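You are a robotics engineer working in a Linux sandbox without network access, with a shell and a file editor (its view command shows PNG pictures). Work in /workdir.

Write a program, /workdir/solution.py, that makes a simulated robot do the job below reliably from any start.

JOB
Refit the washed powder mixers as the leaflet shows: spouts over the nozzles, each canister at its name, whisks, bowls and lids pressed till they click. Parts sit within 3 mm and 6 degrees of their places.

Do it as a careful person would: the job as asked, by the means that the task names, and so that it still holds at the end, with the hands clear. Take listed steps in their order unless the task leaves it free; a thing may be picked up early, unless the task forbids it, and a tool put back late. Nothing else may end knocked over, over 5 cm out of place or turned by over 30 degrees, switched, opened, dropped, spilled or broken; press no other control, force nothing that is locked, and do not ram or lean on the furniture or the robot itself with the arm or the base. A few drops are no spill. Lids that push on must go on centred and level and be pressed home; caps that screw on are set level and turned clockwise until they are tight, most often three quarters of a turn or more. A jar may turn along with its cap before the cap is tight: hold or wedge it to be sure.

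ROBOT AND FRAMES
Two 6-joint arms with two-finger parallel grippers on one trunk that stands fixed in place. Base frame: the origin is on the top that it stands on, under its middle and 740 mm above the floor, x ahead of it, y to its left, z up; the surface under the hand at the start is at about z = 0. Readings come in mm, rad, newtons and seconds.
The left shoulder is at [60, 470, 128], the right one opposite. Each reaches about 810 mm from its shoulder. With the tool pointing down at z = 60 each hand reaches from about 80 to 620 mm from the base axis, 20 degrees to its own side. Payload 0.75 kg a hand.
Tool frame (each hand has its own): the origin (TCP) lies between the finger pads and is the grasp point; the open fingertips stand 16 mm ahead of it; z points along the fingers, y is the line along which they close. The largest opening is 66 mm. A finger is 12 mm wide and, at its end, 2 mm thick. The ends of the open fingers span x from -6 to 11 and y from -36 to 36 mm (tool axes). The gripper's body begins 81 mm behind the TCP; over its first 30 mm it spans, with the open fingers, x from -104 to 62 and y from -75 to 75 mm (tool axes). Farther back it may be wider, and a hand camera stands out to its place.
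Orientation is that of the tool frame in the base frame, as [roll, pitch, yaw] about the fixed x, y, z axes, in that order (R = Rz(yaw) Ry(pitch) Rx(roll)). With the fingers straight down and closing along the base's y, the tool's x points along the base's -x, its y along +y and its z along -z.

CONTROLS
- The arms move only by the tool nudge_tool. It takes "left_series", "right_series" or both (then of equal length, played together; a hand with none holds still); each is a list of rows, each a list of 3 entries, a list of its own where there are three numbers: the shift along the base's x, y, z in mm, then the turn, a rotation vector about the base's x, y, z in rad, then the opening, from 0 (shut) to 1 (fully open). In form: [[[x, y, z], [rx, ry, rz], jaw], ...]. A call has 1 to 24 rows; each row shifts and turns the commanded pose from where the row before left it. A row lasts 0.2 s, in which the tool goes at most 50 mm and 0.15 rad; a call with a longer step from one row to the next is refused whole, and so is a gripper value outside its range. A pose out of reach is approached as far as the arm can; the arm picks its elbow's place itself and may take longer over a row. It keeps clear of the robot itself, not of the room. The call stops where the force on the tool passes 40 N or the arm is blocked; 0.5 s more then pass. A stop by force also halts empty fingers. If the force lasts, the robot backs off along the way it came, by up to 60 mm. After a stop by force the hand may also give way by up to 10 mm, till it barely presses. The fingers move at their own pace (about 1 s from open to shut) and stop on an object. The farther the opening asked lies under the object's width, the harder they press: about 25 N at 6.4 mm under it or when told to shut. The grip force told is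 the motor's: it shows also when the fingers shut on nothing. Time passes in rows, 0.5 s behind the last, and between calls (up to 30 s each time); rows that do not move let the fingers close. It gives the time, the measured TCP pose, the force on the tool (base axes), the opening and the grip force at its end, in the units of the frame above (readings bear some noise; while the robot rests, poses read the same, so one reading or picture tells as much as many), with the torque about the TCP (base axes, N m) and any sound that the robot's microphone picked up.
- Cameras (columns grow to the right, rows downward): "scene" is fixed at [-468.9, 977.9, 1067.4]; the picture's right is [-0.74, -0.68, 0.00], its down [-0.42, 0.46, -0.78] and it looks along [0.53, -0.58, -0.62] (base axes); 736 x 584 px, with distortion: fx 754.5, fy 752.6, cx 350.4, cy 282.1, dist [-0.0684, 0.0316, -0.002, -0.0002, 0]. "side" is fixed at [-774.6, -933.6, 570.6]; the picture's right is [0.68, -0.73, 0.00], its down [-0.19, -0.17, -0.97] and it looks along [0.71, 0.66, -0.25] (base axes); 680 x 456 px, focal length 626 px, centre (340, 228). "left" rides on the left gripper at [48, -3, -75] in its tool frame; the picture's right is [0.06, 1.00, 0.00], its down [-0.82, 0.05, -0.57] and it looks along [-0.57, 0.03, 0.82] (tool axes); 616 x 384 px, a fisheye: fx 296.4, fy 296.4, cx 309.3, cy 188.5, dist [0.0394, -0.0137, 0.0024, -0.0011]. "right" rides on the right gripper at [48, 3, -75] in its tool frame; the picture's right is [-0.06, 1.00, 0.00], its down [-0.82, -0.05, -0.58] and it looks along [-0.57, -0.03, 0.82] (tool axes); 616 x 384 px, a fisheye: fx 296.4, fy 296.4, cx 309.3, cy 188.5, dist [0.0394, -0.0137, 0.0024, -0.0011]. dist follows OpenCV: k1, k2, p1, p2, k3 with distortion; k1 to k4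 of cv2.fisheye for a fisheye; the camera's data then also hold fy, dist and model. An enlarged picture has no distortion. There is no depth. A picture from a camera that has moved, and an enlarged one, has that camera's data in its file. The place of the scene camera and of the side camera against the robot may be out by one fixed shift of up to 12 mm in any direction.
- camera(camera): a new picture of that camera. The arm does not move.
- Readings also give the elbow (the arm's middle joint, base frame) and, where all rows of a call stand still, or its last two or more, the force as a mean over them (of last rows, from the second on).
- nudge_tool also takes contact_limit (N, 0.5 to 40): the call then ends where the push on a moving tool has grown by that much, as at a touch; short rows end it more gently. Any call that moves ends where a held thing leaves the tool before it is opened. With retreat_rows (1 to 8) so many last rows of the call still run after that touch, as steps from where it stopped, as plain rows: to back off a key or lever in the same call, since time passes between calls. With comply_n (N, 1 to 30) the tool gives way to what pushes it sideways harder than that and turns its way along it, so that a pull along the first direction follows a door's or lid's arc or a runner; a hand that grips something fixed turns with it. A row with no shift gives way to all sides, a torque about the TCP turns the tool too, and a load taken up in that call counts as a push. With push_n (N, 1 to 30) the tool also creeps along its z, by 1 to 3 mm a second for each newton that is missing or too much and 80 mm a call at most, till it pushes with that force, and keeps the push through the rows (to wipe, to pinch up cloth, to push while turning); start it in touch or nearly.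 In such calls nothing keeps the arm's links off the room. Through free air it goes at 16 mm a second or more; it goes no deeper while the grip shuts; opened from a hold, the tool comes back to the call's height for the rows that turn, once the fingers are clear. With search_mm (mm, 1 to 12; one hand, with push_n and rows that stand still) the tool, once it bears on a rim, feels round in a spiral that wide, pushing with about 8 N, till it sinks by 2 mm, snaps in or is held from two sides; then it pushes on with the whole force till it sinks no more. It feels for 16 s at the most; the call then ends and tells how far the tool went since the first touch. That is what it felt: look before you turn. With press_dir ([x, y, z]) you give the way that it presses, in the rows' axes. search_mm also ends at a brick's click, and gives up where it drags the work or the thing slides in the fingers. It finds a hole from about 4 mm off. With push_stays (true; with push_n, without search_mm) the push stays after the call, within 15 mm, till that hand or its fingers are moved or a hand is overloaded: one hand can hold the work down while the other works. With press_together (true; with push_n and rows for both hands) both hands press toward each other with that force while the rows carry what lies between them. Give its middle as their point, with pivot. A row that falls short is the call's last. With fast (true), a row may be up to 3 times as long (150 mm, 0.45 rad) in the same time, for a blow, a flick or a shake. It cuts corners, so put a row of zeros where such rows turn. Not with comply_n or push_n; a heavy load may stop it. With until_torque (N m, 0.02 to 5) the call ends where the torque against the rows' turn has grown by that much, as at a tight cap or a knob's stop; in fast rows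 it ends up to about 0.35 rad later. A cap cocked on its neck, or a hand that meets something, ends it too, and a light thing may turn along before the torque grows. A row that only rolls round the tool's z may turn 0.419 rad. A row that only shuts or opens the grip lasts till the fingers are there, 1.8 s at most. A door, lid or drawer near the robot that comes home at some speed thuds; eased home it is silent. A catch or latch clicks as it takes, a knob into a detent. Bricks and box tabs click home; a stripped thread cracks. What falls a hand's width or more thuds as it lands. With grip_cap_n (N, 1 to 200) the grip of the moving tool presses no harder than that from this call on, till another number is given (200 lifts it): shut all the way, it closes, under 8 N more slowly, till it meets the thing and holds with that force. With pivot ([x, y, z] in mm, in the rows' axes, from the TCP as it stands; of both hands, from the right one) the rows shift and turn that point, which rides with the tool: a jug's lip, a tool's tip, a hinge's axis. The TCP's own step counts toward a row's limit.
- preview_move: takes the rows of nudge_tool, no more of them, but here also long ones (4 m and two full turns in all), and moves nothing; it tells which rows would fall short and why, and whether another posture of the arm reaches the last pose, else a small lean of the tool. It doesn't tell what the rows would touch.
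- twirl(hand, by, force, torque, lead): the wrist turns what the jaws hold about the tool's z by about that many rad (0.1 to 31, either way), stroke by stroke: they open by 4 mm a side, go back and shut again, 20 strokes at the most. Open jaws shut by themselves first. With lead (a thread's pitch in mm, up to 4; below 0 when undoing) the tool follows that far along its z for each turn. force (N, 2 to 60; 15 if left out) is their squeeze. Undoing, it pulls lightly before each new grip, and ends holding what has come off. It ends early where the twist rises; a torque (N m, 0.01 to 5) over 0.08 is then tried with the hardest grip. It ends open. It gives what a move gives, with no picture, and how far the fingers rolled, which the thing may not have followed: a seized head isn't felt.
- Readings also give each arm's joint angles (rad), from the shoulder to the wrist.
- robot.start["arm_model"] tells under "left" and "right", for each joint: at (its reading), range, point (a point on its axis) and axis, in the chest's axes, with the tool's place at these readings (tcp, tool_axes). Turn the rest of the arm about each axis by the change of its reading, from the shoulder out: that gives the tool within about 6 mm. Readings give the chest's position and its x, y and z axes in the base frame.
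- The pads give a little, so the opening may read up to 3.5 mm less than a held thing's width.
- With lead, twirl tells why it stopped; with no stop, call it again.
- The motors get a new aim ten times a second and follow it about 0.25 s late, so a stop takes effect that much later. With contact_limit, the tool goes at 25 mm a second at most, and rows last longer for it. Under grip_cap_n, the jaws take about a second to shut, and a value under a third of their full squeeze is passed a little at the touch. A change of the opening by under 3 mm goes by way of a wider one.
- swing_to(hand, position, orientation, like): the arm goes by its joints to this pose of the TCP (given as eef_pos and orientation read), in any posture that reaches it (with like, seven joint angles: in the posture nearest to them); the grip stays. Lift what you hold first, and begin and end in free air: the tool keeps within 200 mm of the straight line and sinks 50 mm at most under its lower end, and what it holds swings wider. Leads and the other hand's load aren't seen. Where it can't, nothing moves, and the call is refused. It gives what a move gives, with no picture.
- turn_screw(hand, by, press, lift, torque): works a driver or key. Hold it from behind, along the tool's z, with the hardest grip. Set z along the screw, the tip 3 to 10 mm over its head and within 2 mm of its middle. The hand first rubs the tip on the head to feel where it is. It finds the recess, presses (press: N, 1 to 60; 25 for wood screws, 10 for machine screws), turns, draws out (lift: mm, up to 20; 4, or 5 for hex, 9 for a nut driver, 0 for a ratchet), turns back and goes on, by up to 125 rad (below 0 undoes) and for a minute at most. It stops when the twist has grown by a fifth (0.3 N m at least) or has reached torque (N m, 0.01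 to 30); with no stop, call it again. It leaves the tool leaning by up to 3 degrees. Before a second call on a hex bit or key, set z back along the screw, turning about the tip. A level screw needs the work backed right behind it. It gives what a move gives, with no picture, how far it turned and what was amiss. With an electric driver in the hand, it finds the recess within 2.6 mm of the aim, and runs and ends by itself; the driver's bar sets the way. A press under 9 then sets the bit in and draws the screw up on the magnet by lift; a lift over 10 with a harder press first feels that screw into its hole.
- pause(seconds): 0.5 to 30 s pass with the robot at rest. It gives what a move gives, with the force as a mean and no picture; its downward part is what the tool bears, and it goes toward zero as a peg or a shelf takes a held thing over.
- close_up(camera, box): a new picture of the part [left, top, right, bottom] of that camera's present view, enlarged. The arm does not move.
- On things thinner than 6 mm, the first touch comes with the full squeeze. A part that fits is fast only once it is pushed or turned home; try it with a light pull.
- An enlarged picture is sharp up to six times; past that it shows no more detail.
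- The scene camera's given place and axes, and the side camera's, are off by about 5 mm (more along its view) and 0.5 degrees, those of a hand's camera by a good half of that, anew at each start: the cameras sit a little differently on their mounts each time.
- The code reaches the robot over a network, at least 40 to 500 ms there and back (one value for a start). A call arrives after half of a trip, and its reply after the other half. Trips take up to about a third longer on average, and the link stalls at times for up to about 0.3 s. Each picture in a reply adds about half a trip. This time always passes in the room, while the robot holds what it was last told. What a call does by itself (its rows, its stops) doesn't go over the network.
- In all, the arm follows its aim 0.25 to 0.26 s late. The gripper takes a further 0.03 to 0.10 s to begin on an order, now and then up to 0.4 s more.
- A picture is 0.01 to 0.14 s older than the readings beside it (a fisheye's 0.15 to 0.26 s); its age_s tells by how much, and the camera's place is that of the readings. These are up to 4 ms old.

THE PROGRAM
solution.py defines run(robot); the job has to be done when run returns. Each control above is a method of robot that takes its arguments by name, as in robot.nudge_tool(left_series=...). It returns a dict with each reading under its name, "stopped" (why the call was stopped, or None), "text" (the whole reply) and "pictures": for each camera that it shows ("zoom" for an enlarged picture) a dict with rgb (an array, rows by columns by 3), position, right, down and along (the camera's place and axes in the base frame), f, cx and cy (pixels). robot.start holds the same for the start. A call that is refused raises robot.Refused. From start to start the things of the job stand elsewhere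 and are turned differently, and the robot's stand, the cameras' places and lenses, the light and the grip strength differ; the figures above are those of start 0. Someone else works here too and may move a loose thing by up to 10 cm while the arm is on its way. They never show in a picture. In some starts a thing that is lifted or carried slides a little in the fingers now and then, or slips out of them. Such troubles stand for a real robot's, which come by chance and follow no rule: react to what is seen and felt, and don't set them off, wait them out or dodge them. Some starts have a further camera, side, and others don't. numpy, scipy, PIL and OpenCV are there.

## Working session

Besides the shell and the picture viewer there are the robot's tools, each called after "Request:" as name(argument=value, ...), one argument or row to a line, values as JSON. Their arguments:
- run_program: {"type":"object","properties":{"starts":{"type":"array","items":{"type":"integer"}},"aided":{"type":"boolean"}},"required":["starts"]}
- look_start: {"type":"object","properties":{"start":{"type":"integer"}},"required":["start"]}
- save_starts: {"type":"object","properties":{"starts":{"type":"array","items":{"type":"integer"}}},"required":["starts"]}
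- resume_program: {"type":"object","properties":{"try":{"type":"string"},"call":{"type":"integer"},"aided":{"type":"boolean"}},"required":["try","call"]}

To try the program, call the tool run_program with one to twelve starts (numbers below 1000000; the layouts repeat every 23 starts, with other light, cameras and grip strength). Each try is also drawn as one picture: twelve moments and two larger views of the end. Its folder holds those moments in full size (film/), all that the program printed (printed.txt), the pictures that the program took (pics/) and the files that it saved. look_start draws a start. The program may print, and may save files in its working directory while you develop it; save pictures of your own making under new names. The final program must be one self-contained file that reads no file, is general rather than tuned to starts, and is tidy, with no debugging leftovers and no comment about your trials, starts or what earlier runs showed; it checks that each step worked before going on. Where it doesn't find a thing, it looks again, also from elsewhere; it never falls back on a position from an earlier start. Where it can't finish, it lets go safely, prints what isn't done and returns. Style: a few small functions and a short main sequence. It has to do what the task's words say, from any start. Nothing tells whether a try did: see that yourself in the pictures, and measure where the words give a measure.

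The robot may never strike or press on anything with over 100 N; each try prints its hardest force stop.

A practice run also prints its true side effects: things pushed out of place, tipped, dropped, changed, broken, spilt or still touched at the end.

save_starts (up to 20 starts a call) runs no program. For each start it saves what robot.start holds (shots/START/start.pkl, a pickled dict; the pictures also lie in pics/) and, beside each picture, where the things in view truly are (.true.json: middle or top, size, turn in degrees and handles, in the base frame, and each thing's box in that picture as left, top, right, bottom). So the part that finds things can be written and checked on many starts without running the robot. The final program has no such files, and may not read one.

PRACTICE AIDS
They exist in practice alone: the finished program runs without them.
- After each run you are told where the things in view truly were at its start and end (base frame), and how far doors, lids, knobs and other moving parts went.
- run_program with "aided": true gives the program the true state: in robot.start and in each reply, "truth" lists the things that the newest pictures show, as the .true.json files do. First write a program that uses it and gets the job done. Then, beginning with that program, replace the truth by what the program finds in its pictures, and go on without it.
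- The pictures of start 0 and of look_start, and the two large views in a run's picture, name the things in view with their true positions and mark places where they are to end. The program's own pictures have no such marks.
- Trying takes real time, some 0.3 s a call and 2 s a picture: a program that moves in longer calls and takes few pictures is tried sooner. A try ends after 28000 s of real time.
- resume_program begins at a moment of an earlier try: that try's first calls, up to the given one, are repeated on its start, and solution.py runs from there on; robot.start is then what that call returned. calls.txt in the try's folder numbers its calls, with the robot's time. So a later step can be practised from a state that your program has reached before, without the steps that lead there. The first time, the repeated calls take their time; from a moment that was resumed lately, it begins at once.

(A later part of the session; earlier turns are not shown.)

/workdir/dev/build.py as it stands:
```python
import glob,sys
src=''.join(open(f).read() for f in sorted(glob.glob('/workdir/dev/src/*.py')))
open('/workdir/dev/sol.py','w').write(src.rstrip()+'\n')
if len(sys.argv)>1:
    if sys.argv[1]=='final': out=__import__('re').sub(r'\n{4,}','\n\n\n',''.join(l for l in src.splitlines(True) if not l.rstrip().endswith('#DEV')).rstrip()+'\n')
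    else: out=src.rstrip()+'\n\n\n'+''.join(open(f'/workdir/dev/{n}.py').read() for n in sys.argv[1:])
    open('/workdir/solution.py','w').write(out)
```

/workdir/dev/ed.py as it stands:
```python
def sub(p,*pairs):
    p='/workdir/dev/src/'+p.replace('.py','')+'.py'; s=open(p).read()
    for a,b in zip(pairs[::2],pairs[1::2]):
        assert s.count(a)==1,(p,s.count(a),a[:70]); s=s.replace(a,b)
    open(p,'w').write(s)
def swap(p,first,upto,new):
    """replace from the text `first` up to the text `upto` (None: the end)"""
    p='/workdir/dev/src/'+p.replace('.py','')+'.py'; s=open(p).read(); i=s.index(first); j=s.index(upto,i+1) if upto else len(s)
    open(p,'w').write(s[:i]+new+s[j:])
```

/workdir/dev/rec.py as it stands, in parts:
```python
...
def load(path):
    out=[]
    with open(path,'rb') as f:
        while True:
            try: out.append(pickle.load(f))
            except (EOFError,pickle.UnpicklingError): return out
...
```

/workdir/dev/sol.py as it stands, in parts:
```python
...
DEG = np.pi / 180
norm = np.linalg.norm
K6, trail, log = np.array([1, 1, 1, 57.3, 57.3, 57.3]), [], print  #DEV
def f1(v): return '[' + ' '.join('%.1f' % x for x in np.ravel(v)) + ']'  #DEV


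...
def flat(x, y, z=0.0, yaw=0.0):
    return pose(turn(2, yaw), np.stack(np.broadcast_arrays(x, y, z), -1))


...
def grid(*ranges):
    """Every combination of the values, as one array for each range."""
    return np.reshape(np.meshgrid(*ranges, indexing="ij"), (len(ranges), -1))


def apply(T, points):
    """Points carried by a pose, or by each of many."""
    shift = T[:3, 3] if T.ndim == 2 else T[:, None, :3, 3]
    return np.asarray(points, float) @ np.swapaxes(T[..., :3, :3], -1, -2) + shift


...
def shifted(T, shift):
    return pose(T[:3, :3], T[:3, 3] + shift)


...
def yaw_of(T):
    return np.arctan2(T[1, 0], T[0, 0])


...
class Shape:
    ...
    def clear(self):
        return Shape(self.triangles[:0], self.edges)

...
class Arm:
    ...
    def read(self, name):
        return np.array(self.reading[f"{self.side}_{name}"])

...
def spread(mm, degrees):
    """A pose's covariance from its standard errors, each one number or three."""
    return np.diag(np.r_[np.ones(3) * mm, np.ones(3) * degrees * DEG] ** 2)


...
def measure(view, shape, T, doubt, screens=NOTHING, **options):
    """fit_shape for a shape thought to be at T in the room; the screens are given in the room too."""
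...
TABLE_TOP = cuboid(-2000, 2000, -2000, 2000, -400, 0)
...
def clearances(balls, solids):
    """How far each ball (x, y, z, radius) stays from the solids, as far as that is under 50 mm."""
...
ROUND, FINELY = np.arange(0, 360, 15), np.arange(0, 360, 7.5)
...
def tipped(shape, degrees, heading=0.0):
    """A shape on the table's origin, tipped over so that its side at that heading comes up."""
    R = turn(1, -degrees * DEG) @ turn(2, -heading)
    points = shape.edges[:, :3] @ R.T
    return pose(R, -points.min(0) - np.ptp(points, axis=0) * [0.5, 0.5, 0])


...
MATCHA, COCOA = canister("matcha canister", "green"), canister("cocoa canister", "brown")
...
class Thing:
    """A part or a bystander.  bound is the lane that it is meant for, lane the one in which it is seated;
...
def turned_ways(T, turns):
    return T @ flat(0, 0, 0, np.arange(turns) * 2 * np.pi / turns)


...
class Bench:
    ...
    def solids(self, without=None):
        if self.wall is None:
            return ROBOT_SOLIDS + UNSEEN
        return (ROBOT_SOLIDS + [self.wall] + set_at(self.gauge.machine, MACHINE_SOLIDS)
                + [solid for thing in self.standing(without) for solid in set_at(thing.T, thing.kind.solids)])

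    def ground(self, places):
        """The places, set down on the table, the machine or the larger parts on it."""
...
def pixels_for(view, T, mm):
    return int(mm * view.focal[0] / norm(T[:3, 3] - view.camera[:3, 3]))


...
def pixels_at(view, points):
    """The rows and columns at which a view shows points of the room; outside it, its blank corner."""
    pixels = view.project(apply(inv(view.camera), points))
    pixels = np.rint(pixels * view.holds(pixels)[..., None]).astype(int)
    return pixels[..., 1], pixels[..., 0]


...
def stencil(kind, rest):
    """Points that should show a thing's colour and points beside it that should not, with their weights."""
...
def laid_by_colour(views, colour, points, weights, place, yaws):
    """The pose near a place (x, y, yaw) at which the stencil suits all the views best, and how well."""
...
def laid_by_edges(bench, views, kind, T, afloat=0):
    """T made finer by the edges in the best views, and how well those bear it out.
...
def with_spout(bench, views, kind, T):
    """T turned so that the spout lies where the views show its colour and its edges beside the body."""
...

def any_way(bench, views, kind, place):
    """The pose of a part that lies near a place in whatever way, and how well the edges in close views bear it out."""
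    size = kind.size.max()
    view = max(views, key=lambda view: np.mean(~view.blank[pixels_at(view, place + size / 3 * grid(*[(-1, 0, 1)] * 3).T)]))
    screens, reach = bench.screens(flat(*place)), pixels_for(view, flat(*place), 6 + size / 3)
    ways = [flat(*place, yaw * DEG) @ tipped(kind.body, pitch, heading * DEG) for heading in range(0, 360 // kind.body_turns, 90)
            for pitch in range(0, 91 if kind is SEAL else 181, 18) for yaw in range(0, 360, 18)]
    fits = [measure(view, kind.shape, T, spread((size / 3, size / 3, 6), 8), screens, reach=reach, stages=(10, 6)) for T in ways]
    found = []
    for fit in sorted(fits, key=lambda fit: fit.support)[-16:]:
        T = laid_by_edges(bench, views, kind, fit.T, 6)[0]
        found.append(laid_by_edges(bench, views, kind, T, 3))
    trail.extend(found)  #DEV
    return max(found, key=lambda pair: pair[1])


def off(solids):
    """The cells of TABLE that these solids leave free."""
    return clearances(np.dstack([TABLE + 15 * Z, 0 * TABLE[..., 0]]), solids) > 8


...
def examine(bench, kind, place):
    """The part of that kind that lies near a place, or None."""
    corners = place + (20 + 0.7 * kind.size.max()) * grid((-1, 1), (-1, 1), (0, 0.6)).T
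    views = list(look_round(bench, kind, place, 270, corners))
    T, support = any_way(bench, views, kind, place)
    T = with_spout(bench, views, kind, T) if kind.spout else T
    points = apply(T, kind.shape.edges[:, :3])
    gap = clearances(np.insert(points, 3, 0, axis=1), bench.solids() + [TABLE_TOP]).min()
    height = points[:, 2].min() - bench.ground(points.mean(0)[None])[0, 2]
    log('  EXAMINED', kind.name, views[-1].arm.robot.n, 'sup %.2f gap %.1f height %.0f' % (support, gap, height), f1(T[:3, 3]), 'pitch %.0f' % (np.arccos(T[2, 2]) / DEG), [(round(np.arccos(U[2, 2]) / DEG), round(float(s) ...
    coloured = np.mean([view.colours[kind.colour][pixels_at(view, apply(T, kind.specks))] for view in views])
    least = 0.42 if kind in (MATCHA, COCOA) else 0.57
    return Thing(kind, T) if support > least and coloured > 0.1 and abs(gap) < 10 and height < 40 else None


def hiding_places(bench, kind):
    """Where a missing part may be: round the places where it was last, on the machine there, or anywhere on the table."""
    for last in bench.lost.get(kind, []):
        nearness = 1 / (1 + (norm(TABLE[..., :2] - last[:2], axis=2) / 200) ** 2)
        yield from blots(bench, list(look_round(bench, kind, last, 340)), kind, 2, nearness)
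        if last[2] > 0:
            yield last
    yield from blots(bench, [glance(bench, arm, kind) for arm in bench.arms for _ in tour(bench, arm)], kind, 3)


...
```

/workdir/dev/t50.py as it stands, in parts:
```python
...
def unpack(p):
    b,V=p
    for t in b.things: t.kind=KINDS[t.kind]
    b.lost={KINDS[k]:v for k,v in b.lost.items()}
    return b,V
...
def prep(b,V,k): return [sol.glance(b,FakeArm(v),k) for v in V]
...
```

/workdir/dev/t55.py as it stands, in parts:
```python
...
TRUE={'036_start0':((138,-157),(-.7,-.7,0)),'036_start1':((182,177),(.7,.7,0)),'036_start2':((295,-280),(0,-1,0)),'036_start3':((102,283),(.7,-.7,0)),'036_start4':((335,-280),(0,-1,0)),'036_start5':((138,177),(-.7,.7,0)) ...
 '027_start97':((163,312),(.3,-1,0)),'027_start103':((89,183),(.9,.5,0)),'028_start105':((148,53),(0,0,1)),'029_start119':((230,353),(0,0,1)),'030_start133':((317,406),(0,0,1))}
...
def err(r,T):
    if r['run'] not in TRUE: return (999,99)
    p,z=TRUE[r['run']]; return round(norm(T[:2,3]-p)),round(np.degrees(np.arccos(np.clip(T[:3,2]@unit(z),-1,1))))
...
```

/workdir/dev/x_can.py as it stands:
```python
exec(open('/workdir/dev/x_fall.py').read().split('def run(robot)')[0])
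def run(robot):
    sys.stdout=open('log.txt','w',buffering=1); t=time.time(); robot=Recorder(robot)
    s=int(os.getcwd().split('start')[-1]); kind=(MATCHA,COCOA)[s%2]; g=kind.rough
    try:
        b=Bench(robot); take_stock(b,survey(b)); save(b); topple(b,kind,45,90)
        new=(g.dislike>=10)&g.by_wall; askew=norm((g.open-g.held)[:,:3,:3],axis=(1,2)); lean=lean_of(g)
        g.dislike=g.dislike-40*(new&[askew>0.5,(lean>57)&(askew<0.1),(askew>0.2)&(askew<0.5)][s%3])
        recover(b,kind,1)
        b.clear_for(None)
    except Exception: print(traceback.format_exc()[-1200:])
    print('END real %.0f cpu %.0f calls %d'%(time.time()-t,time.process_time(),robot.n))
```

```bash
cd /workdir && cat dev/src/m_work.py && cat dev/src/n_main.py
```

```text
# ------------------------------------------------------- picking and placing

def headed(view, kind, T, screens=NOTHING):
    """T, and whether the picture allows it.  A bowl's round body tells nothing of its heading,
    so that is taken from the spout alone, where enough of it is in sight."""
    if kind is not BOWL:
        return T, True
    screens, B = screens + CUP.edgeless().placed(T), both(T[:3, :3])
    fits = [measure(view, SPOUT, T @ flat(0, 0, 0, yaw * DEG), B @ spread(0.2, (0.3, 0.3, 3)) @ B.T, screens, stages=(6, 4, 3))
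            for yaw in sorted(either(0, 24, 4), key=abs)]
    spout = max(fits, key=lambda fit: fit.support * (fit.count > 18))
    log('  spout own %d sup %.2f %d turn %.1f' % (fits[0].count, spout.support, spout.count, yaw_of(inv(T) @ spout.T) / DEG))  #DEV
    if fits[0].count > 18 and spout.support > 0.6:
        return T @ flat(0, 0, 0, yaw_of(inv(T) @ spout.T)), True
    return T, fits[0].count < 24


def see(bench, arm, part, mm):
    """Measure a standing part that is known to so many mm; if it is not there, it is lost."""
    view = arm.look(around(part.T, part.kind, 2 * mm + 6))
    doubt, screens = spread((mm, mm, 2.5), (0.7, 0.7, 4) if upright(part.T) else 4), bench.screens(part.T, part)
    fit = max((measure(view, part.kind.shape, part.T, doubt, screens, reach=pixels_for(view, part.T, reach), stages=(12, 6, 4))
               for reach in (mm, 2.5 * mm)), key=lambda fit: fit.support)
    log('  see', part.kind.name, arm.robot.n, 'sup %.2f' % fit.support, fit.count, f1(offset(fit.T, part.T) * K6))  #DEV
    T, likely = headed(view, part.kind, fit.T, screens)
    if fit.support < 0.45 or not likely:
        bench.lose(part)
        raise Trouble(f"the {part.kind.name} is not where it was")
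    part.T = T


def holds(arm):
    return arm.load is not None and 0.3 * arm.load.width < arm.read("finger_gap") < arm.load.width + 5


def held_shape(arm):
    """The shape of the held part; a seal that is gripped across is pressed flat."""
    part = arm.load
    scale = min(1, (arm.read("finger_gap") + 0.5) / part.width) if part.kind is SEAL and part.width > 30 else 1
    return part.kind.shape.placed(inv(part.in_hand) @ np.diag([1, scale, 1, 1]) @ part.in_hand)


def sight_load(arm, view):
    """Measure how the part sits in the fingers, in which it may have slid or swung."""
    part, tool = arm.load, arm.tool()
    if not holds(arm):
        raise Trouble(f"the {part.kind.name} is not in the fingers")
    doubt = both(tool[:3, :3]) @ spread((3, 1, 3), (2, 6, 3)) @ both(tool[:3, :3]).T
    fits = []
    for swing, mm in ((0, 1.5), (0, 8), (10, 8), (-10, 8), (22, 8), (-22, 8)):
        T = tool @ pose(rot(swing * DEG * Y)) @ part.in_hand
        A = lever(T[:3, 3] - tool[:3, 3])
        fits.append(measure(view, held_shape(arm), T, A @ doubt @ A.T, reach=pixels_for(view, tool, mm), stages=(12, 6, 4)))
        best = max(fits, key=lambda fit: fit.support - 0.01 * norm(fit.T[:3, 3] - (tool @ part.in_hand)[:3, 3]))
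        if len(fits) > 1 and best.support > 0.62:
            break
    log('  held', arm.robot.n, 'sup %.2f' % best.support, best.count, f1(offset(best.T, tool @ part.in_hand) * K6), len(fits), 'gap', arm.read('finger_gap'))  #DEV
    if best.support > 0.45:
        part.in_hand = inv(tool) @ headed(view, part.kind, best.T)[0]


def sight_machine_closely(bench, arm, view, part):
    """Put the hand's pose right by the machine, past a part."""
    machine, T = bench.gauge.machine, part.T if part.in_hand is None else arm.tool() @ part.in_hand
    screens = part.kind.shape.edgeless().placed(T)
    for thing in bench.standing(part):
        screens += thing.kind.shape.edgeless().placed(thing.T) if thing.lane else NOTHING
    fit = measure(view, bench.landmark(part), machine, camera_doubt(view, machine, 2, 0.4), screens,
                  reach=pixels_for(view, T, 3), stages=(9, 5, 3, 3))
    before = arm.tool()  #DEV
    if fit.support > 0.42:
        arm.fix = machine @ inv(fit.T) @ arm.fix
        view.camera = arm.tool() @ arm.mount
    log('  mach sup %.2f' % fit.support, fit.count, f1(offset(arm.tool(), before) * K6))  #DEV


def take(bench, pick):
    """Pick a part up."""
    arm, part, kind = pick.arm, pick.part, pick.part.kind
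    log('TAKE', kind.name, arm.side, 'call', arm.robot.n, 'cost %.1f' % pick.cost, 'lean %.0f' % (np.arccos(-pick.held[2, 2]) / DEG), 'width', pick.width, 'direct', pick.direct)  #DEV
    bench.clear_for(arm)
    arm.jaw, arm.fix = opening(pick.width) / FULL_GAP, np.eye(4)
    travel(arm, backed(part.T @ pick.open, *approach(pick.steep, 60)), bench.solids())
    see(bench, arm, part, 6)
    arm.settle(backed(part.T @ pick.open, *approach(pick.steep, 20)), within=2.5, level=5)
    see(bench, arm, part, 1.5)
    arm.settle(part.T @ pick.open, within=1.5, level=2)
    part.in_hand, part.width, arm.load = inv(arm.tool()) @ part.T @ pick.open @ inv(pick.held), pick.width, part
    part.in_hand[1, 3] -= (part.in_hand @ pick.held)[1, 3]
    arm.grip(0, grip_cap_n=kind.squeeze)
    log('  gap', arm.read('finger_gap'), arm.read('grip_force'), f1(offset(part.T @ pick.open, arm.tool()) * K6))  #DEV
    if not holds(arm) or arm.slide(backed(arm.tool(), *lift(pick.steep, part.T))):
        raise Trouble(f"the {kind.name} did not come up")
    sight_load(arm, arm.look(around(arm.tool() @ part.in_hand, kind, 12)))


def sight(bench, arm, seat):
    """Measure the held part and the hand against the machine; tell how far the part is from the seat."""
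    part = arm.load
    view = arm.look(np.vstack([around(arm.tool() @ part.in_hand, part.kind, 8), around(seat, part.kind, 45)]))
    sight_load(arm, view)
    sight_machine_closely(bench, arm, view, part)
    return offset(arm.tool() @ part.in_hand, seat)


def tell(arm, seat, tag):  #DEV
    log('  ', tag, f1(offset(arm.tool() @ arm.load.in_hand, seat) * K6), 'F', f1(arm.read('contact_force')), 'gap', arm.read('finger_gap'))  #DEV


def push(arm, force, rows=6, **options):
    """Bear down with that force, and tell whether something clicked."""
    arm.play([STILL] * rows, push_n=force, press_dir=[0, 0, -1], **options)
    return clicked(arm)


def clicked(arm):
    return "snap" in (arm.reading.get("heard") or "")


def best_turn(bench, arm, T):
    """Of the poses that look the same as T, the one that the hand reaches best with its load."""
    part = arm.load
    ways = turned_ways(T, part.kind.turns)
    costs = tool_costs(arm, ways @ inv(part.in_hand), part.width, place_way(part.kind.hover), bench.solids())
    log('  turn cost %.1f' % costs.min())  #DEV
    if np.isinf(costs.min()):
        raise Trouble(f"the {part.kind.name} cannot be set there as it is held")
    return ways[costs.argmin()]


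def lower_to(arm, T, height, **options):
    arm.settle(backed(T @ inv(arm.load.in_hand), height, 0), arm.load.in_hand[:3, 3], **options)


def press_home(bench, arm, seat, leeway, forces):
    """Lower the held part from just over its seat and press it in; tell whether it went home.  If it comes down
    on the rim, it feels for the way, but only within the leeway (mm), and is never pressed hard off centre."""
    part, kind = arm.load, arm.load.kind
    way = seat[:3, 3] - (arm.tool() @ part.in_hand)[:3, 3]
    arm.slide(shifted(arm.tool(), np.maximum(way, -13)), 0.7)
    tell(arm, seat, 'down')  #DEV
    if clicked(arm) or push(arm, 5, 6 + int(kind.depth / 5)):
        return True
    tell(arm, seat, 'push')  #DEV
    miss = sight(bench, arm, seat)
    if miss[2] > kind.caught:
        if norm(miss[:2]) > leeway:
            return False
        if push(arm, 8, search_mm=4):
            return True
        tell(arm, seat, 'search')  #DEV
        miss = sight(bench, arm, seat)
    log('   miss', f1(miss * K6))  #DEV
    if kind.clicks:
        return norm(miss[:2]) < 3.2 and miss[2] > -5 and any(push(arm, force) for force in forces)
    return miss[2] < kind.depth - 4


def withdraw(arm, up, back):
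    """Draw the hand up and back; after pressing, the first go may fall short."""
    goal = backed(arm.tool(), up, back)
    for _ in range(3):
        if arm.slide(goal) or norm(offset(goal, arm.tool())[:3]) < 8:
            break


def let_go(arm, T):
    """Open and draw back, leaving the part at T."""
    part = arm.load
    arm.grip(opening(part.width), grip_cap_n=200)
    tell(arm, T, 'open')  #DEV
    part.T, part.in_hand, arm.load = T, None, None
    withdraw(arm, *RETREAT)


def ease_off(arm):
    push(arm, 1, 4, comply_n=1)


def pat_down(bench, arm, seal, T):
    """Press with the fingertips on the highest point of a seal that sits cocked on its boss, at T."""
    rim, tip, solids = apply(turned_ways(T, 24), [(17.7, 0, 9)])[:, 0], (3.9, 0, 15.9), bench.solids(seal)
    tools = hand_pose(rim[rim[:, 2].argmax()], *grid(ROUND, (0, 10, 20, 30)) * DEG) @ inv(flat(*tip))
    costs = tool_costs(arm, tools, 0, [(20, 0), RETREAT], solids) + norm(tools[:, :3, 0] - arm.tool()[:3, 0], axis=1)
    arm.jaw = 0
    travel(arm, backed(tools[costs.argmin()], 20, 0), solids)
    arm.settle(backed(tools[costs.argmin()], 5, 0), tip)
    push(arm, 8, 10)
    log('  PAT', f1(apply(arm.tool(), tip) - T[:3, 3]))  #DEV
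    withdraw(arm, *RETREAT)
    arm.grip(FULL_GAP)


def inspect(bench, arm, part):
    """Measure a part that should be in its seat at part.T, or else is cocked there: its pose, and how well that is borne out."""
    kind, view, screens = part.kind, arm.look(around(part.T, part.kind, 35)), bench.screens(part.T, part)
    sight_machine_closely(bench, arm, view, part)

    def fit_from(T, mm):
        return measure(view, kind.shape, T, spread(mm, 2 * mm), screens, reach=pixels_for(view, T, 2 * mm), stages=(12, 6, 4))

    best, tilt = fit_from(part.T, 1), min(0.26, kind.depth / kind.size.min())
    others = [fit_from(part.T, 5)]
    if best.support < 0.64:
        others += [fit_from(moved(part.T, np.r_[Z * kind.depth / 2, turn(2, a * DEG) @ X * tilt]), 3.5) for a in range(0, 360, 45)]
    fit = max([best] + others, key=lambda fit: fit.support + 0.1 * (fit is best))
    log('  CHECK', kind.name, arm.robot.n, *['sup %.2f ' % f.support + f1(offset(f.T, part.T) * K6) for f in {best, fit}])  #DEV
    return headed(view, kind, fit.T, screens)[0], fit.support


def is_home(kind, miss):
    return norm(miss[:2]) < 3.5 and miss[2] < 3 and norm(miss[3:5]) < 6 * DEG and (kind.turns > 2 or abs(miss[5]) < 6 * DEG)


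def check_seat(bench, arm, part):
    """Look whether a part that was let go sits in its seat, from other sides too if in doubt; if not, it is loose again."""
    kind, seat = part.kind, part.T
    for side in (0.4, -0.4, None):
        T, support = inspect(bench, arm, part)
        if support > 0.58 and is_home(kind, offset(T, seat)):
            part.lane = part.bound
            return
        if side and kind is SEAL and support > 0.55 and norm(offset(T, seat)[:2]) < 5:
            pat_down(bench, arm, part, T)
        elif side:
            travel(arm, viewpoint(arm, seat[:3, 3], (0.5, side, -1), 210, bench.solids()), bench.solids())
    part.T = T
    if support < 0.5:
        bench.lose(part)
    raise Trouble(f"the {kind.name} is not right in its seat")


def put_on(bench, arm):
    """Seat the held part.  A seal is only started on its boss, and drops the rest of the way."""
    part, kind = arm.load, arm.load.kind
    seat = best_turn(bench, arm, bench.seat(kind, part.bound))
    travel(arm, backed(seat @ inv(part.in_hand), kind.hover + 3, 0), bench.solids())
    for leeway, forces in ((1.8, (13, 20)), (1.8, (13, 20)), (3, (13, 20)), (5, (13, 20, 28))):
        sight(bench, arm, seat)
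        lower_to(arm, seat, kind.depth + 9, within=1.5)
        sight(bench, arm, seat)
        lower_to(arm, seat, kind.depth + 3.5, within=0.8, heading=min(0.025, 0.9 / kind.size.max()))
        tell(arm, seat, 'over')  #DEV
        if kind is SEAL:
            lower_to(arm, seat, kind.depth - 3, within=0.8, level=2.5, tries=3)
            tell(arm, seat, 'down')  #DEV
        elif press_home(bench, arm, seat, leeway, forces):
            ease_off(arm)
        else:
            withdraw(arm, kind.depth + 12 - (arm.tool() @ part.in_hand - seat)[2, 3], 0)
            continue
        let_go(arm, seat)
        return check_seat(bench, arm, part)
    raise Trouble(f"the {kind.name} does not go home")


def put_down(bench, arm):
    """Set the held part down on the table, at a place from which it can be taken to a seat.
    A part that is let go aslant falls as it may, and has to be looked for."""
    part = arm.load
    arm.fix = np.eye(4)
    T = best_turn(bench, arm, stopover(bench, arm, bench.seat(part.kind, part.bound)))
    travel(arm, backed(T @ inv(part.in_hand), 30, 0), bench.solids())
    sight_load(arm, arm.look(around(T, part.kind, 30)))
    lower_to(arm, T, 3, within=3)
    if upright(T):
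        push(arm, 3)
        tell(arm, T, 'set down')  #DEV
        ease_off(arm)
    let_go(arm, shifted(T, (arm.tool() @ part.in_hand - T)[:3, 3] * [1, 1, 0]))
    if not upright(T):
        bench.lose(part)


# ----------------------------------------------------------------- the job

def rider(bench, part):
    """The loose part that lies on this one, or else the part itself."""
    for other in bench.standing(part):
        points = apply(other.T, other.kind.specks)
        above = points[:, 2].mean() > apply(part.T, part.kind.specks)[:, 2].mean()
        inside = clearances(np.insert(points, 3, 0, axis=1), set_at(part.T, part.kind.solids)) < -1
        if other.kind is NOZZLE and other.lane is None and above and inside.any():
            other.bound = LANES[0] if other.T[1, 3] > bench.gauge.machine[1, 3] else LANES[1]
            return other
    return part


def recover(bench, kind, lanes):
    """Find a missing part.  If it has fallen into the seat of one of the lanes and need not click, it may stay there."""
    part = look_for(bench, kind)
    for lane in lanes:
        seat = min(turned_ways(bench.seat(kind, lane), kind.turns), key=lambda way: norm(offset(way, part.T)[3:]))
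        if norm((part.T - seat)[:2, 3]) < 5 and part.T[2, 2] > 0.9 and not kind.clicks:
            part.T, part.bound, arm = seat, lane, bench.nearest_arm(seat[:3, 3])
            bench.clear_for(arm)
            check_seat(bench, arm, part)


def next_pick(bench, kind, lanes):
    """The easiest pick that brings a part of that kind nearer to one of the lanes."""
    picks = []
    for part, part.bound in zip(sorted(bench.loose(kind), key=lambda part: -part.T[1, 3]), lanes):
        top = rider(bench, part)
        picks.append(plan_pick(bench, top, bench.seat(kind, part.bound) if top is part else None))
    pick = min(picks, key=lambda pick: pick.cost + 3 * (not pick.direct))
    if np.isinf(pick.cost):
        bench.lose(pick.part)
        raise Trouble(f"no hand can get at the {pick.part.kind.name}")
    return pick


def give_up_load(bench, arm):
    """A part has left the fingers: it may have fallen into its seat, if it need not click, or else it is lost."""
    part, T = arm.load, arm.tool() @ arm.load.in_hand
    seat = bench.seat(part.kind, part.bound)
    if norm((T - seat)[:2, 3]) < 15 and (T - seat)[2, 3] < 70 and not part.kind.clicks:
        let_go(arm, seat)
        check_seat(bench, arm, part)
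    else:
        part.T, part.in_hand, arm.load = T, None, None
        bench.lose(part)
        arm.grip(opening(part.width), grip_cap_n=200)


def free_hands(bench):
    """After trouble: set down what is still held, and take the open hands up and away from the work."""
    for arm in bench.arms:
        if arm.load:
            arm.grip(0)
        if holds(arm):
            withdraw(arm, 25, 0)
            arm.grip(0)
        if holds(arm):
            put_down(bench, arm)
        elif arm.load:
            give_up_load(bench, arm)
        if arm_clearance(arm, arm.true_joints()[None], hand_balls(0), bench.solids())[0] < 15 or arm.tool()[2, 3] < 110:
            withdraw(arm, *RETREAT)
        arm.fix = np.eye(4)


def refit(bench, kind, lanes):
    """Seat a part of that kind in each of the lanes.  After trouble, try anew and shun the postures in which it came."""
    troubles, troubled = [], False
    for arm in bench.arms:
        arm.shunned = []
    for _ in range(24):
        save(bench)  #DEV
        try:
            if troubled:
                free_hands(bench)
            troubled, empty = False, [lane for lane in lanes if not bench.is_seated(kind, lane)]
            if not empty:
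                return
            if len(bench.loose(kind)) < len(empty):
                recover(bench, kind, empty)
                continue
            pick = next_pick(bench, kind, empty)
            take(bench, pick)
            (put_on if pick.direct else put_down)(bench, pick.arm)
        except Trouble as trouble:
            troubles, troubled = troubles + [str(trouble)], True
            if troubles.count(str(trouble)) > 4:
                raise
            print(f"Trying again: {trouble}")
            for arm in bench.arms:
                arm.shunned.append(arm.true_joints())
    raise Trouble(f"the {kind.name} could not be fitted")


def steps(matcha):
    """The leaflet's steps, given the lane that is named MATCHA."""
    return ([(kind, LANES) for kind in (SEAL, WHISK, NOZZLE, BOWL, TRAP)]
            + [(MATCHA, [matcha]), (COCOA, [-matcha]), (LID, LANES)])


def park(bench):
    """Let go of anything still held and take both hands home."""
    for _ in range(3):
        try:
            free_hands(bench)
            return bench.clear_for(None)
        except Trouble as trouble:
            print(f"While parking: {trouble}")


def report(bench):
    for kind, lanes in steps(LANES[0]):
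        missing = len(lanes) - sum(thing.kind is kind and thing.lane is not None for thing in bench.things)
        if missing:
            print(f"Not done: {missing} {kind.name} still to be fitted")


def run(robot):
    bench = Bench(robot)
    try:
        matcha = take_stock(bench, survey(bench))
        for kind, lanes in steps(matcha):
            refit(bench, kind, lanes)
    except Trouble as trouble:
        print(f"Giving up: {trouble}")
    park(bench)
    report(bench)
```

```bash
cd /workdir && ls dev/cache/look_*.pk | wc -l && nproc && cat > /tmp/e60.py <<'EOF'
from ed import *
swap('l_find','def any_way(','def off(','''def outlined_ways(bench, views, kind, place):
    """The poses near a place, at any slant, in which a part suits the edges in one close view best."""
    size = kind.size.max()
    view = max(views, key=lambda view: np.mean(~view.blank[pixels_at(view, place + size / 3 * grid(*[(-1, 0, 1)] * 3).T)]))
    screens, reach = bench.screens(flat(*place)), pixels_for(view, flat(*place), 6 + size / 3)
    ways = [flat(*place, yaw * DEG) @ tipped(kind.body, pitch, heading * DEG) for heading in range(0, 360 // kind.body_turns, 90)
            for pitch in range(0, 91 if kind is SEAL else 181, 18) for yaw in range(0, 360, 18)]
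    fits = [measure(view, kind.shape, T, spread((size / 3, size / 3, 6), 8), screens, reach=reach, stages=(10, 6)) for T in ways]
    for fit in sorted(fits, key=lambda fit: fit.support)[-16:]:
        yield laid_by_edges(bench, views, kind, fit.T, 6)[0]


def coloured_ways(bench, views, kind, place):
    """The poses near a place, standing or lying, in which a canister suits the colours in the views best."""
    for pitch, heading in ((0, 0), (90, 0), (90, 90), (180, 0)):
        rest, spot = tipped(kind.body, pitch, heading * DEG), place * [1, 1, 0]
        rest = shifted(rest, place[2] * Z - apply(rest, kind.specks).mean(0) * [1, 1, 0])
        for _ in range(3):
            T = laid_by_colour(views, kind.colour, *stencil(kind, rest), spot, ROUND * DEG)[0]
            spot = np.r_[T[:2, 3], yaw_of(T)]
        for way in turned_ways(T, 2 if pitch == 90 else 1):
            yield max((laid_by_edges(bench, views, kind, U) for U in way @ kind.jogs @ rest), key=lambda pair: pair[1])[0]


def could_lie(bench, views, kind, T):
    """Whether a part at T would rest on something, and shows its colour there."""
    points = apply(T, kind.shape.edges[:, :3])
    gap = clearances(np.insert(points, 3, 0, axis=1), bench.solids() + [TABLE_TOP]).min()
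    height = points[:, 2].min() - bench.ground(points.mean(0)[None])[0, 2]
    coloured = np.mean([view.colours[kind.colour][pixels_at(view, apply(T, kind.specks))] for view in views])
    return coloured > 0.1 and abs(gap) < 10 and height < 40


''')
swap('l_survey','    T, support = any_way(','def hiding_places','''    ways, least = list(outlined_ways(bench, views, kind, place)), 0.57
    if kind in (MATCHA, COCOA):
        ways, least = ways + list(coloured_ways(bench, views, kind, place)), 0.42
    fits = sorted((laid_by_edges(bench, views, kind, T, 3) for T in ways), key=lambda pair: -pair[1])
    log('  EXAMINED', kind.name, views[-1].arm.robot.n, 'sup %.2f' % fits[0][1], f1(fits[0][0][:3, 3]), [(round(np.arccos(U[2, 2]) / DEG), round(float(s), 2)) for U, s in fits[:6]]); trail.clear()  #DEV
    for T, support in fits[:3]:
        T = with_spout(bench, views, kind, T) if kind.spout else T
        if support > least and could_lie(bench, views, kind, T):
            return Thing(kind, T)
    return None


''')
EOF
PYTHONPATH=$PYTHONPATH:dev python3 /tmp/e60.py && python3 dev/build.py && cat > dev/t56.py <<'EOF'
"""new examine on recorded views"""
from t55 import *
def allcases():
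    for f in sorted(glob.glob('/workdir/dev/cache/look_*.pk')):
        r=pickle.load(open(f,'rb')); k=KINDS[r['k']]
        if (k in(MATCHA,COCOA))!=(sys.argv[2]=='can') or r['n']>620: continue
        try: L=open(glob.glob('/workdir/runs/'+r['run'])[0]+'/log.txt').read().split('EXAMINED %s %d '%(k.name,r['n']))[0]
        except Exception: continue
        yield r,k,L
for i,(r,k,L) in enumerate(allcases()):
    if i%2!=int(sys.argv[1]): continue
    b,V=unpack(r['ex']); V=prep(b,V,k)
    B=[l for l in L.split('\n') if l.startswith('  blots')]
    P=[np.array(x.split(),float) for x in re.findall(r'\[(.*?)\]',B[-1])] if B else []
    aim=np.mean([v.camera[:3,3]+v.camera[:3,2]*270 for v in V],0)
    if not P: continue
    place=min(P,key=lambda p:norm(p[:2]-aim[:2])); t=time.time()
    ways=list(outlined_ways(b,V,k,place)); n=len(ways); t1=time.time()
    if k in(MATCHA,COCOA): ways+=list(coloured_ways(b,V,k,place))
    fits=sorted(((laid_by_edges(b,V,k,T,3),j>=n) for j,T in enumerate(ways)),key=lambda p:-p[0][1])
    print(r['run'],r['n'],k.name[:5],'T' if r['good'] else 'F','old %.2f'%r['sup'],'%.0f+%.0fs'%(t1-t,time.time()-t1),*['| %.2f %s%s %s'%(s,'c' if c else 'e','+' if could_lie(b,V,k,T) else '-',err(r,T) if r['run'] in TRUE else T[:3,3].round()) for (T,s),c in fits[:3]],flush=True)
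EOF
export OMP_NUM_THREADS=1 OPENBLAS_NUM_THREADS=1; cd dev; (timeout 560 python3 t56.py 0 can > /tmp/o0.txt 2>&1 &  timeout 560 python3 t56.py 1 can > /tmp/o1.txt 2>&1; wait); sort /tmp/o0.txt /tmp/o1.txt
```

```text
81
2
                                      ~~~~~~~~~~~~~^^^^^^^^^^^^^
                                      ~~~~~~~~~~~~~^^^^^^^^^^^^^
    if k in(MATCHA,COCOA): ways+=list(coloured_ways(b,V,k,place))
    if k in(MATCHA,COCOA): ways+=list(coloured_ways(b,V,k,place))
  File "/workdir/dev/t56.py", line 19, in <module>
  File "/workdir/dev/t56.py", line 19, in <module>
Traceback (most recent call last):
Traceback (most recent call last):
TypeError: coloured_ways() takes 3 positional arguments but 4 were given
TypeError: coloured_ways() takes 3 positional arguments but 4 were given
```

```bash
cd /workdir/dev; sed -i 's/list(coloured_ways(/list(sol.coloured_ways(/' t56.py; export OMP_NUM_THREADS=1 OPENBLAS_NUM_THREADS=1; (timeout 560 python3 t56.py 0 can > /tmp/o0.txt 2>&1 &  timeout 560 python3 t56.py 1 can > /tmp/o1.txt 2>&1; wait); sort /tmp/o0.txt /tmp/o1.txt
```

```text
027_start103 62 cocoa T old 0.56 39+27s | 0.58 c+ (2, 2) | 0.56 e+ (3, 1) | 0.51 e- (44, 129)
027_start97 64 match T old 0.48 45+41s | 0.48 e+ (3, 2) | 0.47 c+ (3, 2) | 0.41 e+ (39, 178)
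028_start105 348 match T old 0.69 62+63s | 0.69 c+ (0, 0) | 0.69 e+ (0, 0) | 0.69 e+ (0, 0)
029_start119 374 cocoa T old 0.66 33+24s | 0.66 e+ (0, 0) | 0.66 e+ (0, 0) | 0.61 c+ (0, 0)
030_start133 429 cocoa F old 0.45 34+35s | 0.45 e- (1, 7) | 0.43 e- (3, 175) | 0.40 e- (69, 107)
030_start133 449 cocoa T old 0.63 30+29s | 0.63 e+ (0, 0) | 0.63 e+ (0, 0) | 0.59 e+ (0, 0)
036_start0 107 match F old 0.36 40+28s | 0.58 c+ (3, 1) | 0.40 c+ (36, 179) | 0.36 c- (13, 160)
036_start0 67 match F old 0.34 42+29s | 0.59 c+ (3, 1) | 0.41 c+ (37, 179) | 0.34 e- (100, 92)
036_start1 104 cocoa F old 0.42 40+31s | 0.42 e- (88, 145) | 0.39 c- (21, 90) | 0.35 e- (73, 118)
036_start1 64 cocoa F old 0.40 41+32s | 0.53 c+ (1, 1) | 0.40 e- (63, 141) | 0.39 c+ (35, 179)
036_start2 65 match T old 0.55 38+31s | 0.55 e+ (4, 1) | 0.55 c+ (4, 1) | 0.42 c+ (34, 179)
036_start3 106 cocoa F old 0.39 30+25s | 0.39 e- (3, 7) | 0.34 c- (34, 3) | 0.34 e+ (57, 95)
036_start3 66 cocoa F old 0.46 38+29s | 0.61 c+ (4, 1) | 0.46 e- (109, 91) | 0.39 c- (32, 179)
036_start4 81 match F old 0.50 33+32s | 0.55 c+ (1, 2) | 0.50 e- (54, 21) | 0.48 e- (99, 177)
```

```bash
cd /workdir/dev; export OMP_NUM_THREADS=1 OPENBLAS_NUM_THREADS=1; (timeout 570 python3 t56.py 0 other > /tmp/o0.txt 2>&1 &  timeout 570 python3 t56.py 1 other > /tmp/o1.txt 2>&1; wait); sort /tmp/o0.txt /tmp/o1.txt | cut -c1-170
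```

```text
026_start100 67 whisk T old 0.75 15+3s | 0.75 e+ [326.  -2.  68.] | 0.50 e+ [326.  -2.  67.] | 0.41 e+ [322.  -1.  61.]
026_start101 103 bowl T old 0.71 0+0s | 0.00 e+ [472. -60. 202.] | 0.00 e+ [472. -60. 202.] | 0.00 e+ [472. -60. 202.]
026_start101 66 bowl F old 0.22 16+3s | 0.22 e- [523. 517.  77.] | 0.16 e- [525. 527.  70.] | 0.15 e- [472. 608.  37.]
026_start101 73 bowl F old 0.53 19+1s | 0.53 e- [445. -27. 173.] | 0.48 e- [534. -55. 175.] | 0.42 e- [454. -88. 159.]
026_start101 80 bowl T old 0.71 1+0s | 0.00 e+ [476. -60. 202.] | 0.00 e+ [476. -60. 202.] | 0.00 e+ [476. -60. 202.]
026_start101 96 bowl F old 0.61 15+1s | 0.63 e- [447. -31. 162.] | 0.52 e- [428. -55. 171.] | 0.48 e- [449. -88. 160.]
026_start102 64 nozzl T old 0.76 16+2s | 0.76 e+ [278. -41.  60.] | 0.76 e+ [278. -41.  60.] | 0.76 e+ [278. -41.  62.]
026_start92 62 bowl T old 0.75 19+3s | 0.75 e- [ 155. -219.   24.] | 0.74 e- [ 155. -219.   24.] | 0.74 e- [ 155. -219.   24.]
026_start93 123 bowl T old 0.69 17+3s | 0.69 e- [224. 211.  24.] | 0.69 e- [224. 211.  24.] | 0.39 e- [192. 156.  28.]
026_start93 64 bowl T old 0.75 18+4s | 0.75 e- [225. 186.  24.] | 0.75 e- [225. 186.  24.] | 0.47 e- [224. 185.  26.]
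026_start93 91 bowl T old 0.74 18+4s | 0.74 e+ [152. 260.  61.] | 0.67 e+ [152. 260.  61.] | 0.66 e+ [152. 260.  61.]
026_start94 64 whisk F old 0.78 17+3s | 0.78 e+ [ 206. -291.    2.] | 0.78 e+ [ 206. -291.    2.] | 0.78 e+ [ 206. -291.    2.]
026_start95 69 steam F old 0.29 18+1s | 0.29 e+ [475. -59. 178.] | 0.24 e+ [453. -51. 166.] | 0.23 e+ [477. -53. 181.]
026_start95 75 steam F old 0.63 20+4s | 0.86 e+ [ 130. -170.   21.] | 0.86 e+ [ 130. -170.   21.] | 0.86 e+ [ 130. -170.   21.]
026_start96 116 lid F old 0.80 33+3s | 0.80 e+ [ 96. 244.  26.] | 0.78 e+ [ 97. 244.  27.] | 0.78 e+ [ 97. 244.  27.]
026_start96 61 lid T old 0.82 28+3s | 0.82 e+ [145. 275.  26.] | 0.81 e+ [146. 274.  27.] | 0.79 e+ [146. 274.  28.]
026_start96 89 lid T old 0.82 26+3s | 0.82 e+ [ 95. 244.  27.] | 0.80 e+ [ 95. 245.  26.] | 0.80 e+ [ 95. 245.  26.]
026_start98 121 nozzl T old 0.74 14+2s | 0.74 e+ [204. 239.   6.] | 0.55 e+ [205. 239.   8.] | 0.27 e+ [202. 239.  14.]
026_start98 66 nozzl T old 0.71 13+2s | 0.71 e+ [135. 160.   5.] | 0.41 e+ [136. 159.   5.] | 0.35 e+ [134. 160.   8.]
026_start98 91 nozzl T old 0.70 12+3s | 0.70 e+ [160. 269.  32.] | 0.70 e+ [160. 269.  32.] | 0.70 e+ [160. 269.  32.]
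026_start99 69 seal T old 0.91 13+4s | 0.91 e+ [269.  78.  61.] | 0.90 e+ [269.  78.  61.] | 0.90 e+ [269.  78.  61.]
027_start101 132 bowl F old 0.58 13+1s | 0.58 e- [ 348. -218.    8.] | 0.55 e- [ 342. -219.   12.] | 0.54 e- [ 355. -200.    3.]
027_start101 139 bowl F old 0.60 17+2s | 0.63 e- [444.  29. 165.] | 0.55 e- [427.  57. 167.] | 0.45 e- [447.  93. 170.]
027_start101 146 bowl F old 0.76 19+2s | 0.76 e- [317.  48.  21.] | 0.68 e- [344.  78.  23.] | 0.54 e- [313.  47.  21.]
027_start101 65 bowl F old 0.72 18+1s | 0.72 e- [535. -51. 186.] | 0.59 e- [416. -53. 151.] | 0.46 e- [464. -40. 134.]
027_start101 85 bowl F old 0.29 20+4s | 0.29 e- [173.  94.  16.] | 0.28 e+ [216.  91.  56.] | 0.22 e+ [197.  98.  71.]
027_start101 92 bowl F old 0.29 19+2s | 0.43 e- [190.  42.  34.] | 0.38 e- [250.  14.  34.] | 0.30 e+ [188.   9.  51.]
027_start95 104 steam F old 0.43 15+1s | 0.42 e+ [479.  26. 169.] | 0.35 e+ [448.  53. 171.] | 0.27 e+ [480.  51. 176.]
027_start95 111 steam F old 0.78 18+4s | 0.78 e+ [294. 200.   1.] | 0.78 e+ [294. 200.   1.] | 0.78 e+ [294. 200.   1.]
027_start95 68 steam F old 0.27 18+1s | 0.25 e+ [454.  32. 169.] | 0.21 e+ [447.   7. 168.] | 0.18 e+ [455.  19. 169.]
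027_start95 75 steam T old 0.86 19+4s | 0.86 e+ [262. 201.  21.] | 0.86 e+ [262. 201.  21.] | 0.86 e+ [262. 201.  21.]
028_start104 172 nozzl T old 0.71 17+3s | 0.71 e+ [139. -25.   0.] | 0.71 e+ [139. -25.   0.] | 0.71 e+ [139. -25.   0.]
028_start108 189 nozzl T old 0.76 15+3s | 0.76 e+ [ 137. -212.    7.] | 0.69 e+ [ 138. -212.    8.] | 0.35 e+ [ 104. -207.   16.]
028_start108 261 bowl T old 0.71 21+4s | 0.71 e+ [ 304. -158.   -1.] | 0.65 e+ [ 304. -158.   -1.] | 0.65 e+ [ 304. -158.   -1.]
028_start110 86 seal T old 0.90 12+4s | 0.90 e+ [253. 171.   1.] | 0.90 e+ [253. 171.   1.] | 0.90 e+ [253. 171.   1.]
028_start111 56 seal F old 0.43 10+2s | 0.43 e- [269. 457.  16.] | 0.41 e- [271. 460.  18.] | 0.40 e- [270. 458.  23.]
028_start111 63 seal T old 0.90 13+4s | 0.90 e+ [171. 156.   2.] | 0.90 e+ [171. 156.   2.] | 0.90 e+ [171. 156.   2.]
028_start112 398 lid T old 0.85 31+3s | 0.85 e+ [ 527. -139.   -1.] | 0.85 e+ [ 527. -139.   -0.] | 0.85 e+ [ 527. -139.   -0.]
028_start114 268 steam T old 0.80 21+3s | 0.80 e+ [573. 166.   2.] | 0.80 e+ [573. 166.   2.] | 0.80 e+ [573. 166.   2.]
028_start115 190 nozzl T old 0.72 17+3s | 0.72 e+ [  39. -111.   -0.] | 0.72 e+ [  39. -111.   -0.] | 0.72 e+ [  39. -111.   -0.]
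029_start116 105 seal T old 0.92 13+4s | 0.92 e+ [317.   5.  56.] | 0.92 e+ [317.   5.  56.] | 0.92 e+ [317.   5.  56.]
029_start116 137 seal T old 0.93 13+4s | 0.93 e+ [317.   6.  56.] | 0.92 e+ [317.   6.  56.] | 0.92 e+ [317.   6.  56.]
029_start116 169 seal T old 0.93 13+4s | 0.93 e+ [316.   6.  56.] | 0.91 e+ [317.   6.  56.] | 0.91 e+ [317.   6.  56.]
029_start116 242 seal T old 0.94 11+2s | 0.94 e+ [317.   2.  66.] | 0.94 e+ [317.   2.  66.] | 0.94 e+ [317.   2.  66.]
029_start116 76 seal T old 0.92 14+4s | 0.92 e+ [317.   5.  56.] | 0.92 e+ [317.   5.  56.] | 0.92 e+ [317.   5.  56.]
029_start117 271 steam F old 0.19 18+2s | 0.21 e- [18. 56. 26.] | 0.19 e- [24. 55. 35.] | 0.18 e+ [15. 50. 26.]
029_start117 278 steam T old 0.45 22+4s | 0.45 e- [718. 137.  39.] | 0.39 e- [699. 144.  33.] | 0.39 e- [718. 114.  38.]
029_start117 336 steam F old 0.56 18+2s | 0.55 e+ [382. 150. 172.] | 0.44 e+ [395. 122. 170.] | 0.30 e+ [426. 118. 176.]
029_start117 357 steam F old 0.00 21+0s | 0.00 e- [292. -20. 155.] | 0.00 e- [296. -11. 167.] | 0.00 e+ [330. -40. 178.]
029_start117 380 steam F old 0.17 17+2s | 0.23 e- [11. 57. 27.] | 0.23 e- [22. 33. 30.] | 0.21 e- [ 8. 39. 42.]
029_start117 386 steam T old 0.83 18+3s | 0.83 e+ [210. 503.   0.] | 0.83 e+ [210. 503.   0.] | 0.83 e+ [210. 503.   0.]
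029_start122 208 whisk T old 0.71 16+3s | 0.71 e+ [ 182. -155.    3.] | 0.71 e+ [ 182. -155.    3.] | 0.71 e+ [ 182. -155.    3.]
```

```bash
cd /workdir; cat dev/src/x_can.py 2>/dev/null || ls dev dev/src; python3 dev/build.py x_can
```

```text
dev:
__pycache__
allmach.pkl
allmach.py
ba0.pkl
ba0.py
build.py
cache
calib.pkl
calib.py
calib2.pkl
calib2.py
calib3.py
callmap.py
dims_finger.py
dims_finger2.py
dims_machine.py
dims_parts.py
ed.py
final_v6.py
fshow.py
kin.py
layouts.py
machine0.pkl
mock.py
post.py
rec.py
sheet.py
show.py
sol.py
sol22.py
src
src_v1
src_v2
src_v3
src_v4
src_v5
src_v6
stat.py
sum.sh
surv.py
t1.py
t10.py
t11.py
t12.py
t13.py
t14.py
t15.py
t16.py
t17.py
t18.py
t19.py
t2.py
t20.py
t21.py
t22.py
t23.py
t24.py
t25.py
t26.py
t27.py
t28.py
t29.py
t3.py
t30.py
t31.py
t32.py
t33.py
t34.py
t35.py
t36.py
t37.py
t38.py
t39.py
t4.py
t40.py
t41.py
t42.py
t43.py
t44.py
t45.py
t46.py
t47.py
t48.py
t49.py
t49b.py
t49c.py
t5.py
t50.py
t51.py
t52.py
t53.py
t54.py
t55.py
t56.py
t6.py
t7.py
t8.py
t9.py
tools.py
truth.py
x_calib.py
x_can.py
x_fall.py
x_fric.py
x_phys.py
x_probe.py
x_run.py
x_survey.py

dev/src:
a_geom.py
b_shape.py
c_models.py
d_view.py
e_arm.py
f_gauge.py
g_room.py
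h_start.py
i_kinds.py
j_plan.py
k_bench.py
l_find.py
l_survey.py
m_work.py
n_main.py
```

```bash
cd /workdir; cat dev/x_can.py
```

```text
exec(open('/workdir/dev/x_fall.py').read().split('def run(robot)')[0])
def run(robot):
    sys.stdout=open('log.txt','w',buffering=1); t=time.time(); robot=Recorder(robot)
    s=int(os.getcwd().split('start')[-1]); kind=(MATCHA,COCOA)[s%2]; g=kind.rough
    try:
        b=Bench(robot); take_stock(b,survey(b)); save(b); topple(b,kind,45,90)
        new=(g.dislike>=10)&g.by_wall; askew=norm((g.open-g.held)[:,:3,:3],axis=(1,2)); lean=lean_of(g)
        g.dislike=g.dislike-40*(new&[askew>0.5,(lean>57)&(askew<0.1),(askew>0.2)&(askew<0.5)][s%3])
        recover(b,kind,1)
        b.clear_for(None)
    except Exception: print(traceback.format_exc()[-1200:])
    print('END real %.0f cpu %.0f calls %d'%(time.time()-t,time.process_time(),robot.n))
```

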